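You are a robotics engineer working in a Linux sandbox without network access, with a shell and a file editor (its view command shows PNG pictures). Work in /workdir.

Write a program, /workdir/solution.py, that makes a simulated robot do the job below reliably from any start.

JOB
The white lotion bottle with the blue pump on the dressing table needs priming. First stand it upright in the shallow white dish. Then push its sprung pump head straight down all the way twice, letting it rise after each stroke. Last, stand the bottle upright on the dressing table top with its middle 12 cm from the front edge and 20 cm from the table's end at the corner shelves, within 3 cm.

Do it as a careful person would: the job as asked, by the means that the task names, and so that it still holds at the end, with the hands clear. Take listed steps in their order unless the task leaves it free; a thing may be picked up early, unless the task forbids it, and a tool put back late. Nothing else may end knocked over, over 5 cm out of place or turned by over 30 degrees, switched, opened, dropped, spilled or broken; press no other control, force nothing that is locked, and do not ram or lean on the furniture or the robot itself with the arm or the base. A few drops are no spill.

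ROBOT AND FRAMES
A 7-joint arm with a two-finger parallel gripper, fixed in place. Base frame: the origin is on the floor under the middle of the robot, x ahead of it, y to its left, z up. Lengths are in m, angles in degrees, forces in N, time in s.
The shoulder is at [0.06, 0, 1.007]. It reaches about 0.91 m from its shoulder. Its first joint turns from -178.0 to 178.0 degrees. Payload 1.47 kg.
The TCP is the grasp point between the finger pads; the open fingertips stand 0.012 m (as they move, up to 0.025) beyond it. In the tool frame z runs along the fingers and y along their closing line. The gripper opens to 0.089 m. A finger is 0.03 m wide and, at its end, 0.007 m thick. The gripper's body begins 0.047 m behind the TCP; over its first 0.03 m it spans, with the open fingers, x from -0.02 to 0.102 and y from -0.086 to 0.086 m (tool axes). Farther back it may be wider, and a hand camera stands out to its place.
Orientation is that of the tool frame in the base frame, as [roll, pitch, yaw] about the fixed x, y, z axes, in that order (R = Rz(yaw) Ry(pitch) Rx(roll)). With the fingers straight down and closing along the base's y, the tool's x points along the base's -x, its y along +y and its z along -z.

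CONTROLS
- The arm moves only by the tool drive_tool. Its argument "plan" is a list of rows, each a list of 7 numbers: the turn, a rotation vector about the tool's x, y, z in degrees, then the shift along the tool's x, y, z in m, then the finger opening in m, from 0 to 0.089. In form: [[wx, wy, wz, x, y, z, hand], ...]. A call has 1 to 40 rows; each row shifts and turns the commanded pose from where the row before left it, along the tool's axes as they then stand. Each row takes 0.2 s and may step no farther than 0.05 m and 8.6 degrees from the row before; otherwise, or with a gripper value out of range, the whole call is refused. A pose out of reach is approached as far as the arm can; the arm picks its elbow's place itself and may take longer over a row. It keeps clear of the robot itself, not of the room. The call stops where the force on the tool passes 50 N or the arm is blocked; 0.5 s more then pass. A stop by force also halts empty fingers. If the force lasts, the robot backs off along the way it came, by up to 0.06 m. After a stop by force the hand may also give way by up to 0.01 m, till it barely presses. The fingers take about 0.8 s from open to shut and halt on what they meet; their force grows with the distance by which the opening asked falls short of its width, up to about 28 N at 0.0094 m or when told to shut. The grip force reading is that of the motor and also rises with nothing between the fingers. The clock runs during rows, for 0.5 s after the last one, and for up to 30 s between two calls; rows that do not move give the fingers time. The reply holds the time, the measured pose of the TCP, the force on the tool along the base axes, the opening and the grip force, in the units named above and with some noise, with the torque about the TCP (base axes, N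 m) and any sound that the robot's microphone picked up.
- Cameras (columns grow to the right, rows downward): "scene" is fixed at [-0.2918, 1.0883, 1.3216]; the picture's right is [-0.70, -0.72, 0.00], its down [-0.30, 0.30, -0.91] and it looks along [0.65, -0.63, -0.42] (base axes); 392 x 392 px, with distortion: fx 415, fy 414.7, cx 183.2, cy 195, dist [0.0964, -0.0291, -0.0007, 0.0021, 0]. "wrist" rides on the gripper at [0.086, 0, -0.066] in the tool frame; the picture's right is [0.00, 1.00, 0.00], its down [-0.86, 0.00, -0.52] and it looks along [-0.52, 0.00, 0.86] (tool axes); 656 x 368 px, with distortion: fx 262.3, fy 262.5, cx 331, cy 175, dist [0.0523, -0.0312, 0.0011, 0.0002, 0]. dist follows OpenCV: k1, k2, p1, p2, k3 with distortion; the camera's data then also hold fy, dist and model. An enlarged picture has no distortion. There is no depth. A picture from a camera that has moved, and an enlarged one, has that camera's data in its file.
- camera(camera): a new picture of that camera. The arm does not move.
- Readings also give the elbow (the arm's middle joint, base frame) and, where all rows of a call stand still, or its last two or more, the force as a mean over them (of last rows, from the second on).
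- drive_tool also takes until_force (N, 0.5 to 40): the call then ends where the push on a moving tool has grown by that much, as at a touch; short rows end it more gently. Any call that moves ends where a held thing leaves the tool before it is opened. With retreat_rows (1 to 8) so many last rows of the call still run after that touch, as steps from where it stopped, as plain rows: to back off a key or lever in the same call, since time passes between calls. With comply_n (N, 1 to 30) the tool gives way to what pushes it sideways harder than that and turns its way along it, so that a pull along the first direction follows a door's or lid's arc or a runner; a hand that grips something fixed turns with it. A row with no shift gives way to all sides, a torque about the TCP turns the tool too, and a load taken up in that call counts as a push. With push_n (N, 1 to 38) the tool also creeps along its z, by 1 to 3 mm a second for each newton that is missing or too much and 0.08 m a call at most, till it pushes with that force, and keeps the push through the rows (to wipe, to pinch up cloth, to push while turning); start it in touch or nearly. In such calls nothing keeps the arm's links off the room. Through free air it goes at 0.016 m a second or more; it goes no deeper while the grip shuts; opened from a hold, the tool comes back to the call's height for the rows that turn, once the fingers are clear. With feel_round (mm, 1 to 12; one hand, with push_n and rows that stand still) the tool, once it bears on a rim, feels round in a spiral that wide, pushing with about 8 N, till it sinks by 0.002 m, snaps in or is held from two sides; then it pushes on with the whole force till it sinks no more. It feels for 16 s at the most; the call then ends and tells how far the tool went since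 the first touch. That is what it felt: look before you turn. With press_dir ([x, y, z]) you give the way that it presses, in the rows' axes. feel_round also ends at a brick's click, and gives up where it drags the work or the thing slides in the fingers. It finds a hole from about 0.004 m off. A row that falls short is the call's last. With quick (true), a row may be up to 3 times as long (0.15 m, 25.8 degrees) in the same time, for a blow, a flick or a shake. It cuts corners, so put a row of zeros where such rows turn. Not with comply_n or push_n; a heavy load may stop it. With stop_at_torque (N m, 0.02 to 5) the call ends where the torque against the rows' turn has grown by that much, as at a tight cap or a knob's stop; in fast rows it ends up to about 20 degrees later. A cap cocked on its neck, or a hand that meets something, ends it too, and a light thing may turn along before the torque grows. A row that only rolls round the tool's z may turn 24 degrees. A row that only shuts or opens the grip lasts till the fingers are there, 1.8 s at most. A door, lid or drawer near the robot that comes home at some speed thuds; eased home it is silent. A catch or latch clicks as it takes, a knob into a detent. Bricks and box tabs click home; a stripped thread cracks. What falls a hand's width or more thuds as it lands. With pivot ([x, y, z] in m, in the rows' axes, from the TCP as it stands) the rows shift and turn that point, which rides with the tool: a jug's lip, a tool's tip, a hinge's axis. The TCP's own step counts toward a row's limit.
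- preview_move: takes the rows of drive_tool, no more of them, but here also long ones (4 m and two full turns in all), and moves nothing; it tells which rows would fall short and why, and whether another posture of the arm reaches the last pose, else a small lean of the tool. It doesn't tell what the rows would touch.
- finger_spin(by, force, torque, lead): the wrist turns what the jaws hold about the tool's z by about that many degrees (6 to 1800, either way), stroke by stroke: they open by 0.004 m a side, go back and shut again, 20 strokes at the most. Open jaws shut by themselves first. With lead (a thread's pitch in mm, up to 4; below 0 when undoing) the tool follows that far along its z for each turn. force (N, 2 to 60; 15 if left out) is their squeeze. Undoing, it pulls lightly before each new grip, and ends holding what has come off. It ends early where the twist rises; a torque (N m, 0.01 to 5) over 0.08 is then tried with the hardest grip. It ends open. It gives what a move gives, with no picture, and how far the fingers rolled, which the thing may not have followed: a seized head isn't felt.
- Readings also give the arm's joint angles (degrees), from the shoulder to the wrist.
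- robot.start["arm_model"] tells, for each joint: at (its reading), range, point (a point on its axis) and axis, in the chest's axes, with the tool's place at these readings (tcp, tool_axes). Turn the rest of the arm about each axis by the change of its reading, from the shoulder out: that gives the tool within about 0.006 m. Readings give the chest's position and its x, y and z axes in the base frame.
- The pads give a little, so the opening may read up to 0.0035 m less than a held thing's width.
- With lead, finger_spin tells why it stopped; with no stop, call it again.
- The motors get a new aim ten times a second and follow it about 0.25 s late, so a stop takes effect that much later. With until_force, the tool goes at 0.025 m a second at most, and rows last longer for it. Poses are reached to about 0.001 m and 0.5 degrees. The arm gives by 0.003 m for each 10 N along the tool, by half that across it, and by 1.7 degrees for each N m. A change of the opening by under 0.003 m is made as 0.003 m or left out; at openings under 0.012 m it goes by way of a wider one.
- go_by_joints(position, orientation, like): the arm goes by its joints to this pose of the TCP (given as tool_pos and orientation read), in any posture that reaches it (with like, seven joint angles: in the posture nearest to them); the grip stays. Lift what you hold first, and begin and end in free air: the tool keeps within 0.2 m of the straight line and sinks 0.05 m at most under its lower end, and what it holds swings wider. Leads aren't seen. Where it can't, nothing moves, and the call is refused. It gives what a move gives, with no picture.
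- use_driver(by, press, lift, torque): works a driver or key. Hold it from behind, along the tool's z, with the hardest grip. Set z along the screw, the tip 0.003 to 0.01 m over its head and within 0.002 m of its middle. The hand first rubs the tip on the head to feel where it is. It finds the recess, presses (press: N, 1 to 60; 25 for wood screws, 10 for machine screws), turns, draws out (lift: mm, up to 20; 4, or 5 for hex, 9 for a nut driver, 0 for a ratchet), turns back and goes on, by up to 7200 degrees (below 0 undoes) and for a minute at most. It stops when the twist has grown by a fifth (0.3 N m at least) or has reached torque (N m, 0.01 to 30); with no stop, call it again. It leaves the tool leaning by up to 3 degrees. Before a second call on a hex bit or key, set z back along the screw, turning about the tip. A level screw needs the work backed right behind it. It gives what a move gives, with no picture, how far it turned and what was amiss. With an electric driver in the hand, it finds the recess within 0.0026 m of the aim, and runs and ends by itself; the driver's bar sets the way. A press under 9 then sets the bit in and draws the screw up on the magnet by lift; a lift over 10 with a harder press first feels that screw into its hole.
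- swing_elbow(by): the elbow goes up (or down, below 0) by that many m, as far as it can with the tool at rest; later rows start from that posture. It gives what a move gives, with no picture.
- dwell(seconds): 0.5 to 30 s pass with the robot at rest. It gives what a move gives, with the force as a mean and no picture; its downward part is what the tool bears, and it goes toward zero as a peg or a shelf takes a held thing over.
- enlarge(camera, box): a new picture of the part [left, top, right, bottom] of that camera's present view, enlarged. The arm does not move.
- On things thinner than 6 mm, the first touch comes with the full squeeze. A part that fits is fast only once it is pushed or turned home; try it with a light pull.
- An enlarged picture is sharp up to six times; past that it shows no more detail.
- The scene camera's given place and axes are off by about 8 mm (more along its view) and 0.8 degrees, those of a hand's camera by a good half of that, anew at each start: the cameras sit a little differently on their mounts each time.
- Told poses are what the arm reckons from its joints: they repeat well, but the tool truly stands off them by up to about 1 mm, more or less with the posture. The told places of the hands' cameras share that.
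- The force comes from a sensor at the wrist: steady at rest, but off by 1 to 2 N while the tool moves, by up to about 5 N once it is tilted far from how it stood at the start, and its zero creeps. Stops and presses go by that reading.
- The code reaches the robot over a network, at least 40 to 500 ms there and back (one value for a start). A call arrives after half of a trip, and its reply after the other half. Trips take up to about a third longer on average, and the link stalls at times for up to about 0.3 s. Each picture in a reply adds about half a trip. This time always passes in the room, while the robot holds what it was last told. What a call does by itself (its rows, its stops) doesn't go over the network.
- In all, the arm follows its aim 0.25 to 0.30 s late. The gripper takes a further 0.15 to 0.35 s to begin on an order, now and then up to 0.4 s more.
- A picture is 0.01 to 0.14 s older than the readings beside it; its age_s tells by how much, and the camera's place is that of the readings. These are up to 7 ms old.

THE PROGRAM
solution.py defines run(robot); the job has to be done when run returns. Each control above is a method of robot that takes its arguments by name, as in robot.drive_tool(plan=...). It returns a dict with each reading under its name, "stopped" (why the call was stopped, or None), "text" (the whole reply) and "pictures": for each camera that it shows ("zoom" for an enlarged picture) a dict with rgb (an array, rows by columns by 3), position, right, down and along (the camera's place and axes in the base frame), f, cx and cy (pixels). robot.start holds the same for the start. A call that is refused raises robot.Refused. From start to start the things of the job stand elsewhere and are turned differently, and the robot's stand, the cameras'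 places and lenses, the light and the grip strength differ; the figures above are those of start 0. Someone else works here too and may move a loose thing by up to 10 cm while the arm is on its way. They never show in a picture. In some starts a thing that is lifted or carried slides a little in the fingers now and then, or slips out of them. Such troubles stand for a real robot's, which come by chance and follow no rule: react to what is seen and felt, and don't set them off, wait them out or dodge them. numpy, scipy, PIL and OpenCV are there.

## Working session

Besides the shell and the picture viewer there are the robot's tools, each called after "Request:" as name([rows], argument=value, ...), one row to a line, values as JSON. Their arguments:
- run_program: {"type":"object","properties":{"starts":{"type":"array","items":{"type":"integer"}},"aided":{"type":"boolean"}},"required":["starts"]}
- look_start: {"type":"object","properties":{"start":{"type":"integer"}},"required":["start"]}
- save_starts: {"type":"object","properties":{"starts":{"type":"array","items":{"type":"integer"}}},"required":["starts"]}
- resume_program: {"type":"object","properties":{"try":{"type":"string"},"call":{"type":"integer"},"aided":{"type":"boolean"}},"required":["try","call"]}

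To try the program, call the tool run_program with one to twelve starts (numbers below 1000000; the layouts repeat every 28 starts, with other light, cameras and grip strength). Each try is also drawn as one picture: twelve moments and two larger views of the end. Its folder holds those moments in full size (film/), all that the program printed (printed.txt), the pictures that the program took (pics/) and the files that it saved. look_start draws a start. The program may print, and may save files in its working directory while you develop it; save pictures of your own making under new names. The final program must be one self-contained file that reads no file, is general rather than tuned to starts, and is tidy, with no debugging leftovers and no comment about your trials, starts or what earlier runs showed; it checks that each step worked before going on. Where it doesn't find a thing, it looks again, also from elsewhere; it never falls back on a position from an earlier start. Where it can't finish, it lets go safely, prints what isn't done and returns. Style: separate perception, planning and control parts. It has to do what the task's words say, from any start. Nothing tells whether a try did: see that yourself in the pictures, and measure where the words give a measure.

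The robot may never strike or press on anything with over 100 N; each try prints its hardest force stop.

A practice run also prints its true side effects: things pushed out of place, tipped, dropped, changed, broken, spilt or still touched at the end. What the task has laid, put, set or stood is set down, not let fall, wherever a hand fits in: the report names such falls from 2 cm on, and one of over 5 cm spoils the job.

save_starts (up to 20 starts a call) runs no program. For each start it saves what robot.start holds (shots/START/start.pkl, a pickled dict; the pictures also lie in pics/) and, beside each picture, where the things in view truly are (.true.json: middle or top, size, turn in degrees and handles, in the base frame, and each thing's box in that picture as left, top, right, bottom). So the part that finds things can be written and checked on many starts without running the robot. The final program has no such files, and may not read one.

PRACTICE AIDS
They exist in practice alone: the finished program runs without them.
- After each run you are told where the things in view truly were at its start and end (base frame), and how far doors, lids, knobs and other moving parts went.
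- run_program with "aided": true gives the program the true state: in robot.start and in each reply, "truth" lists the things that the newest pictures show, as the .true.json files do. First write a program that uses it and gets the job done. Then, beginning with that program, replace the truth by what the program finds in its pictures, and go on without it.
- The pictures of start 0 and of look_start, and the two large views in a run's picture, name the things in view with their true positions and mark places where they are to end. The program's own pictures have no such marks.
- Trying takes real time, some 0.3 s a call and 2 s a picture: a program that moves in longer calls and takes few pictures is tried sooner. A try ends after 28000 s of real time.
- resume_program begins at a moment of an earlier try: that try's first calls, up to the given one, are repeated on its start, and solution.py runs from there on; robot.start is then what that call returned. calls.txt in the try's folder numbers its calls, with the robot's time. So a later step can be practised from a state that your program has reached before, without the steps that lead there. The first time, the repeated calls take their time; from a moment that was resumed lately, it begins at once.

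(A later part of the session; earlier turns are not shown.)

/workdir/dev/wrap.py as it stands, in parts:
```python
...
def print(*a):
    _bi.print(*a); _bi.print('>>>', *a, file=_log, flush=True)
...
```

```bash
cd /workdir && md5sum solution.py dev/final_v3.py && python3 -c "import ast;ast.parse(open('solution.py').read());print('ok')" && ls runs | tail -14 && cat runs/026_start4223/printed.txt | tail -30; grep -n "open(\|imwrite\|truth\|pickle" solution.py
```

```text
ff72604fbd1c0a408d2f0eda4f972f34  solution.py
ff72604fbd1c0a408d2f0eda4f972f34  dev/final_v3.py
ok
025_start3105
025_start3360
026_start4200
026_start4201
026_start4202
026_start4204
026_start4208
026_start4209
026_start4213
026_start4219
026_start4222
026_start4223
026_start4226
026_start4227
The bottle slid by 5 mm in the fingers.
Done: stand the bottle in the dish
The pump was pressed 15 mm deep.
Done: first pump stroke
The pump was pressed 15 mm deep.
Done: second pump stroke
The bottle slid by 30 mm in the fingers.
The bottle slid by 37 mm in the fingers.
Done: stand the bottle at its place
```

```bash
cd /workdir && ls runs/026_start4223
```

```text
calls.txt
film
film.png
pics
printed.txt
solution.py
```

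View /workdir/runs/026_start4223/film.png

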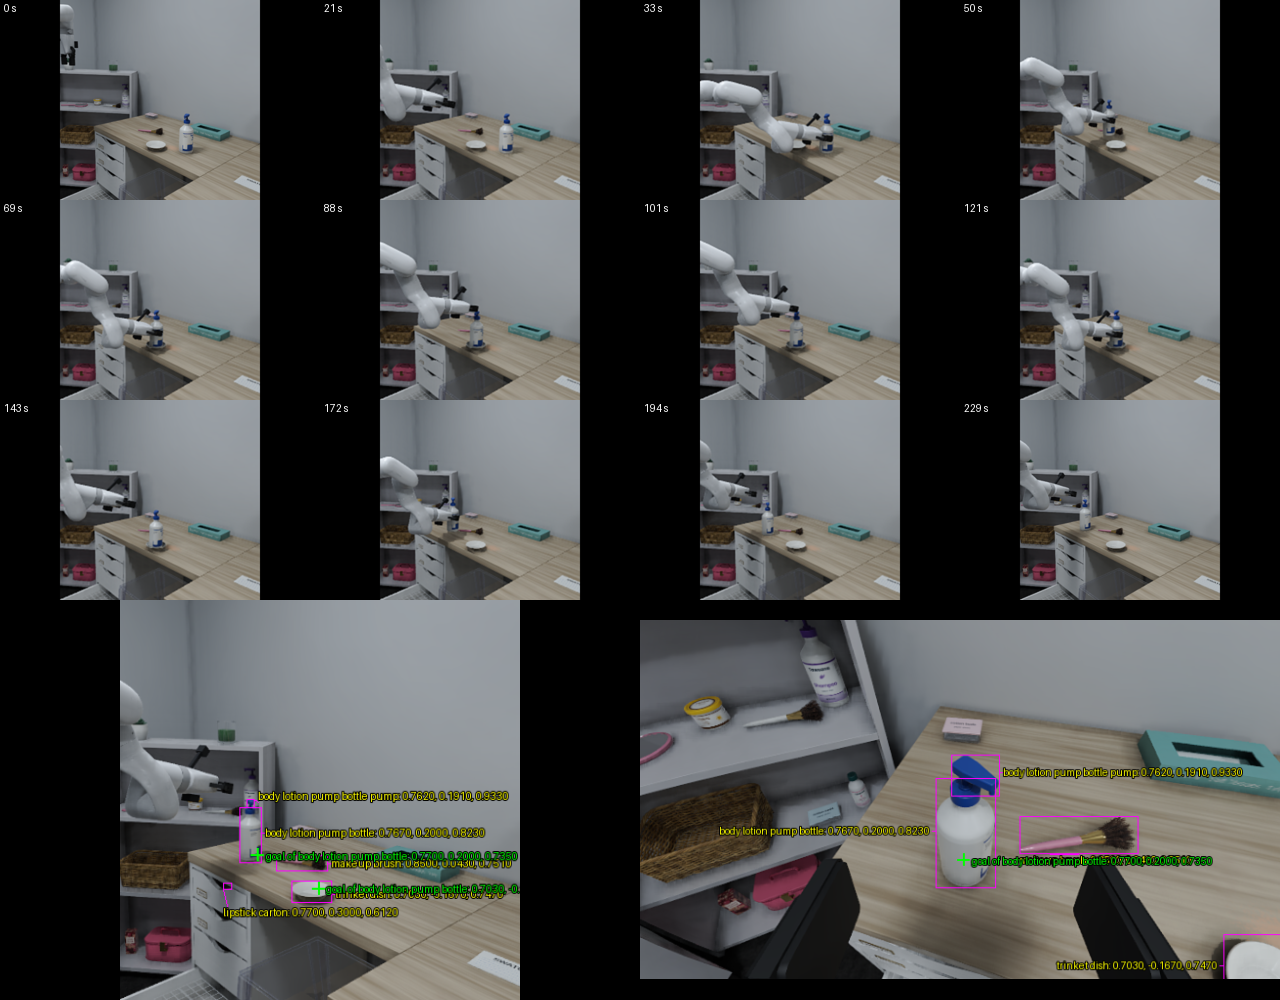

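```bash
cd /workdir && for d in runs/026_*; do echo "== $d $(md5sum < $d/solution.py)"; cat $d/printed.txt; done
```

```text
== runs/026_start4200 ff72604fbd1c0a408d2f0eda4f972f34  -
Done: stand the bottle in the dish
The pump was pressed 16 mm deep.
Done: first pump stroke
The pump was pressed 16 mm deep.
Done: second pump stroke
The bottle slid by 6 mm in the fingers.
Done: stand the bottle at its place
== runs/026_start4201 ff72604fbd1c0a408d2f0eda4f972f34  -
Done: stand the bottle in the dish
The pump was pressed 17 mm deep.
Done: first pump stroke
The pump was pressed 16 mm deep.
Done: second pump stroke
The bottle slid by 30 mm in the fingers.
The bottle slid by 6 mm in the fingers.
Done: stand the bottle at its place
== runs/026_start4202 ff72604fbd1c0a408d2f0eda4f972f34  -
Done: stand the bottle in the dish
The pump was pressed 16 mm deep.
Done: first pump stroke
The pump was pressed 16 mm deep.
Done: second pump stroke
Done: stand the bottle at its place
== runs/026_start4204 ff72604fbd1c0a408d2f0eda4f972f34  -
Done: stand the bottle in the dish
The pump was pressed 15 mm deep.
Done: first pump stroke
The pump was pressed 15 mm deep.
Done: second pump stroke
Done: stand the bottle at its place
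== runs/026_start4208 ff72604fbd1c0a408d2f0eda4f972f34  -
Done: stand the bottle in the dish
The pump was pressed 15 mm deep.
Done: first pump stroke
The pump was pressed 16 mm deep.
Done: second pump stroke
Done: stand the bottle at its place
== runs/026_start4209 ff72604fbd1c0a408d2f0eda4f972f34  -
Done: stand the bottle in the dish
The pump was pressed 16 mm deep.
Done: first pump stroke
The pump was pressed 16 mm deep.
Done: second pump stroke
Done: stand the bottle at its place
== runs/026_start4213 ff72604fbd1c0a408d2f0eda4f972f34  -
The bottle slid by 38 mm in the fingers.
Done: stand the bottle in the dish
The pump was pressed 17 mm deep.
Done: first pump stroke
The pump was pressed 17 mm deep.
Done: second pump stroke
The bottle slid by 28 mm in the fingers.
Done: stand the bottle at its place
== runs/026_start4219 ff72604fbd1c0a408d2f0eda4f972f34  -
Done: stand the bottle in the dish
The pump was pressed 16 mm deep.
Done: first pump stroke
The pump was pressed 16 mm deep.
Done: second pump stroke
Done: stand the bottle at its place
== runs/026_start4222 ff72604fbd1c0a408d2f0eda4f972f34  -
The bottle slid by 6 mm in the fingers.
Done: stand the bottle in the dish
The pump was pressed 18 mm deep.
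Done: first pump stroke
The pump was pressed 18 mm deep.
Done: second pump stroke
The bottle slid by 6 mm in the fingers.
The bottle slid by 7 mm in the fingers.
Done: stand the bottle at its place
== runs/026_start4223 ff72604fbd1c0a408d2f0eda4f972f34  -
The bottle slid by 5 mm in the fingers.
Done: stand the bottle in the dish
The pump was pressed 15 mm deep.
Done: first pump stroke
The pump was pressed 15 mm deep.
Done: second pump stroke
The bottle slid by 30 mm in the fingers.
The bottle slid by 37 mm in the fingers.
Done: stand the bottle at its place
== runs/026_start4226 ff72604fbd1c0a408d2f0eda4f972f34  -
Done: stand the bottle in the dish
The pump was pressed 16 mm deep.
Done: first pump stroke
The pump was pressed 17 mm deep.
Done: second pump stroke
Done: stand the bottle at its place
== runs/026_start4227 ff72604fbd1c0a408d2f0eda4f972f34  -
Done: stand the bottle in the dish
The pump was pressed 16 mm deep.
Done: first pump stroke
The pump was pressed 16 mm deep.
Done: second pump stroke
Done: stand the bottle at its place
```

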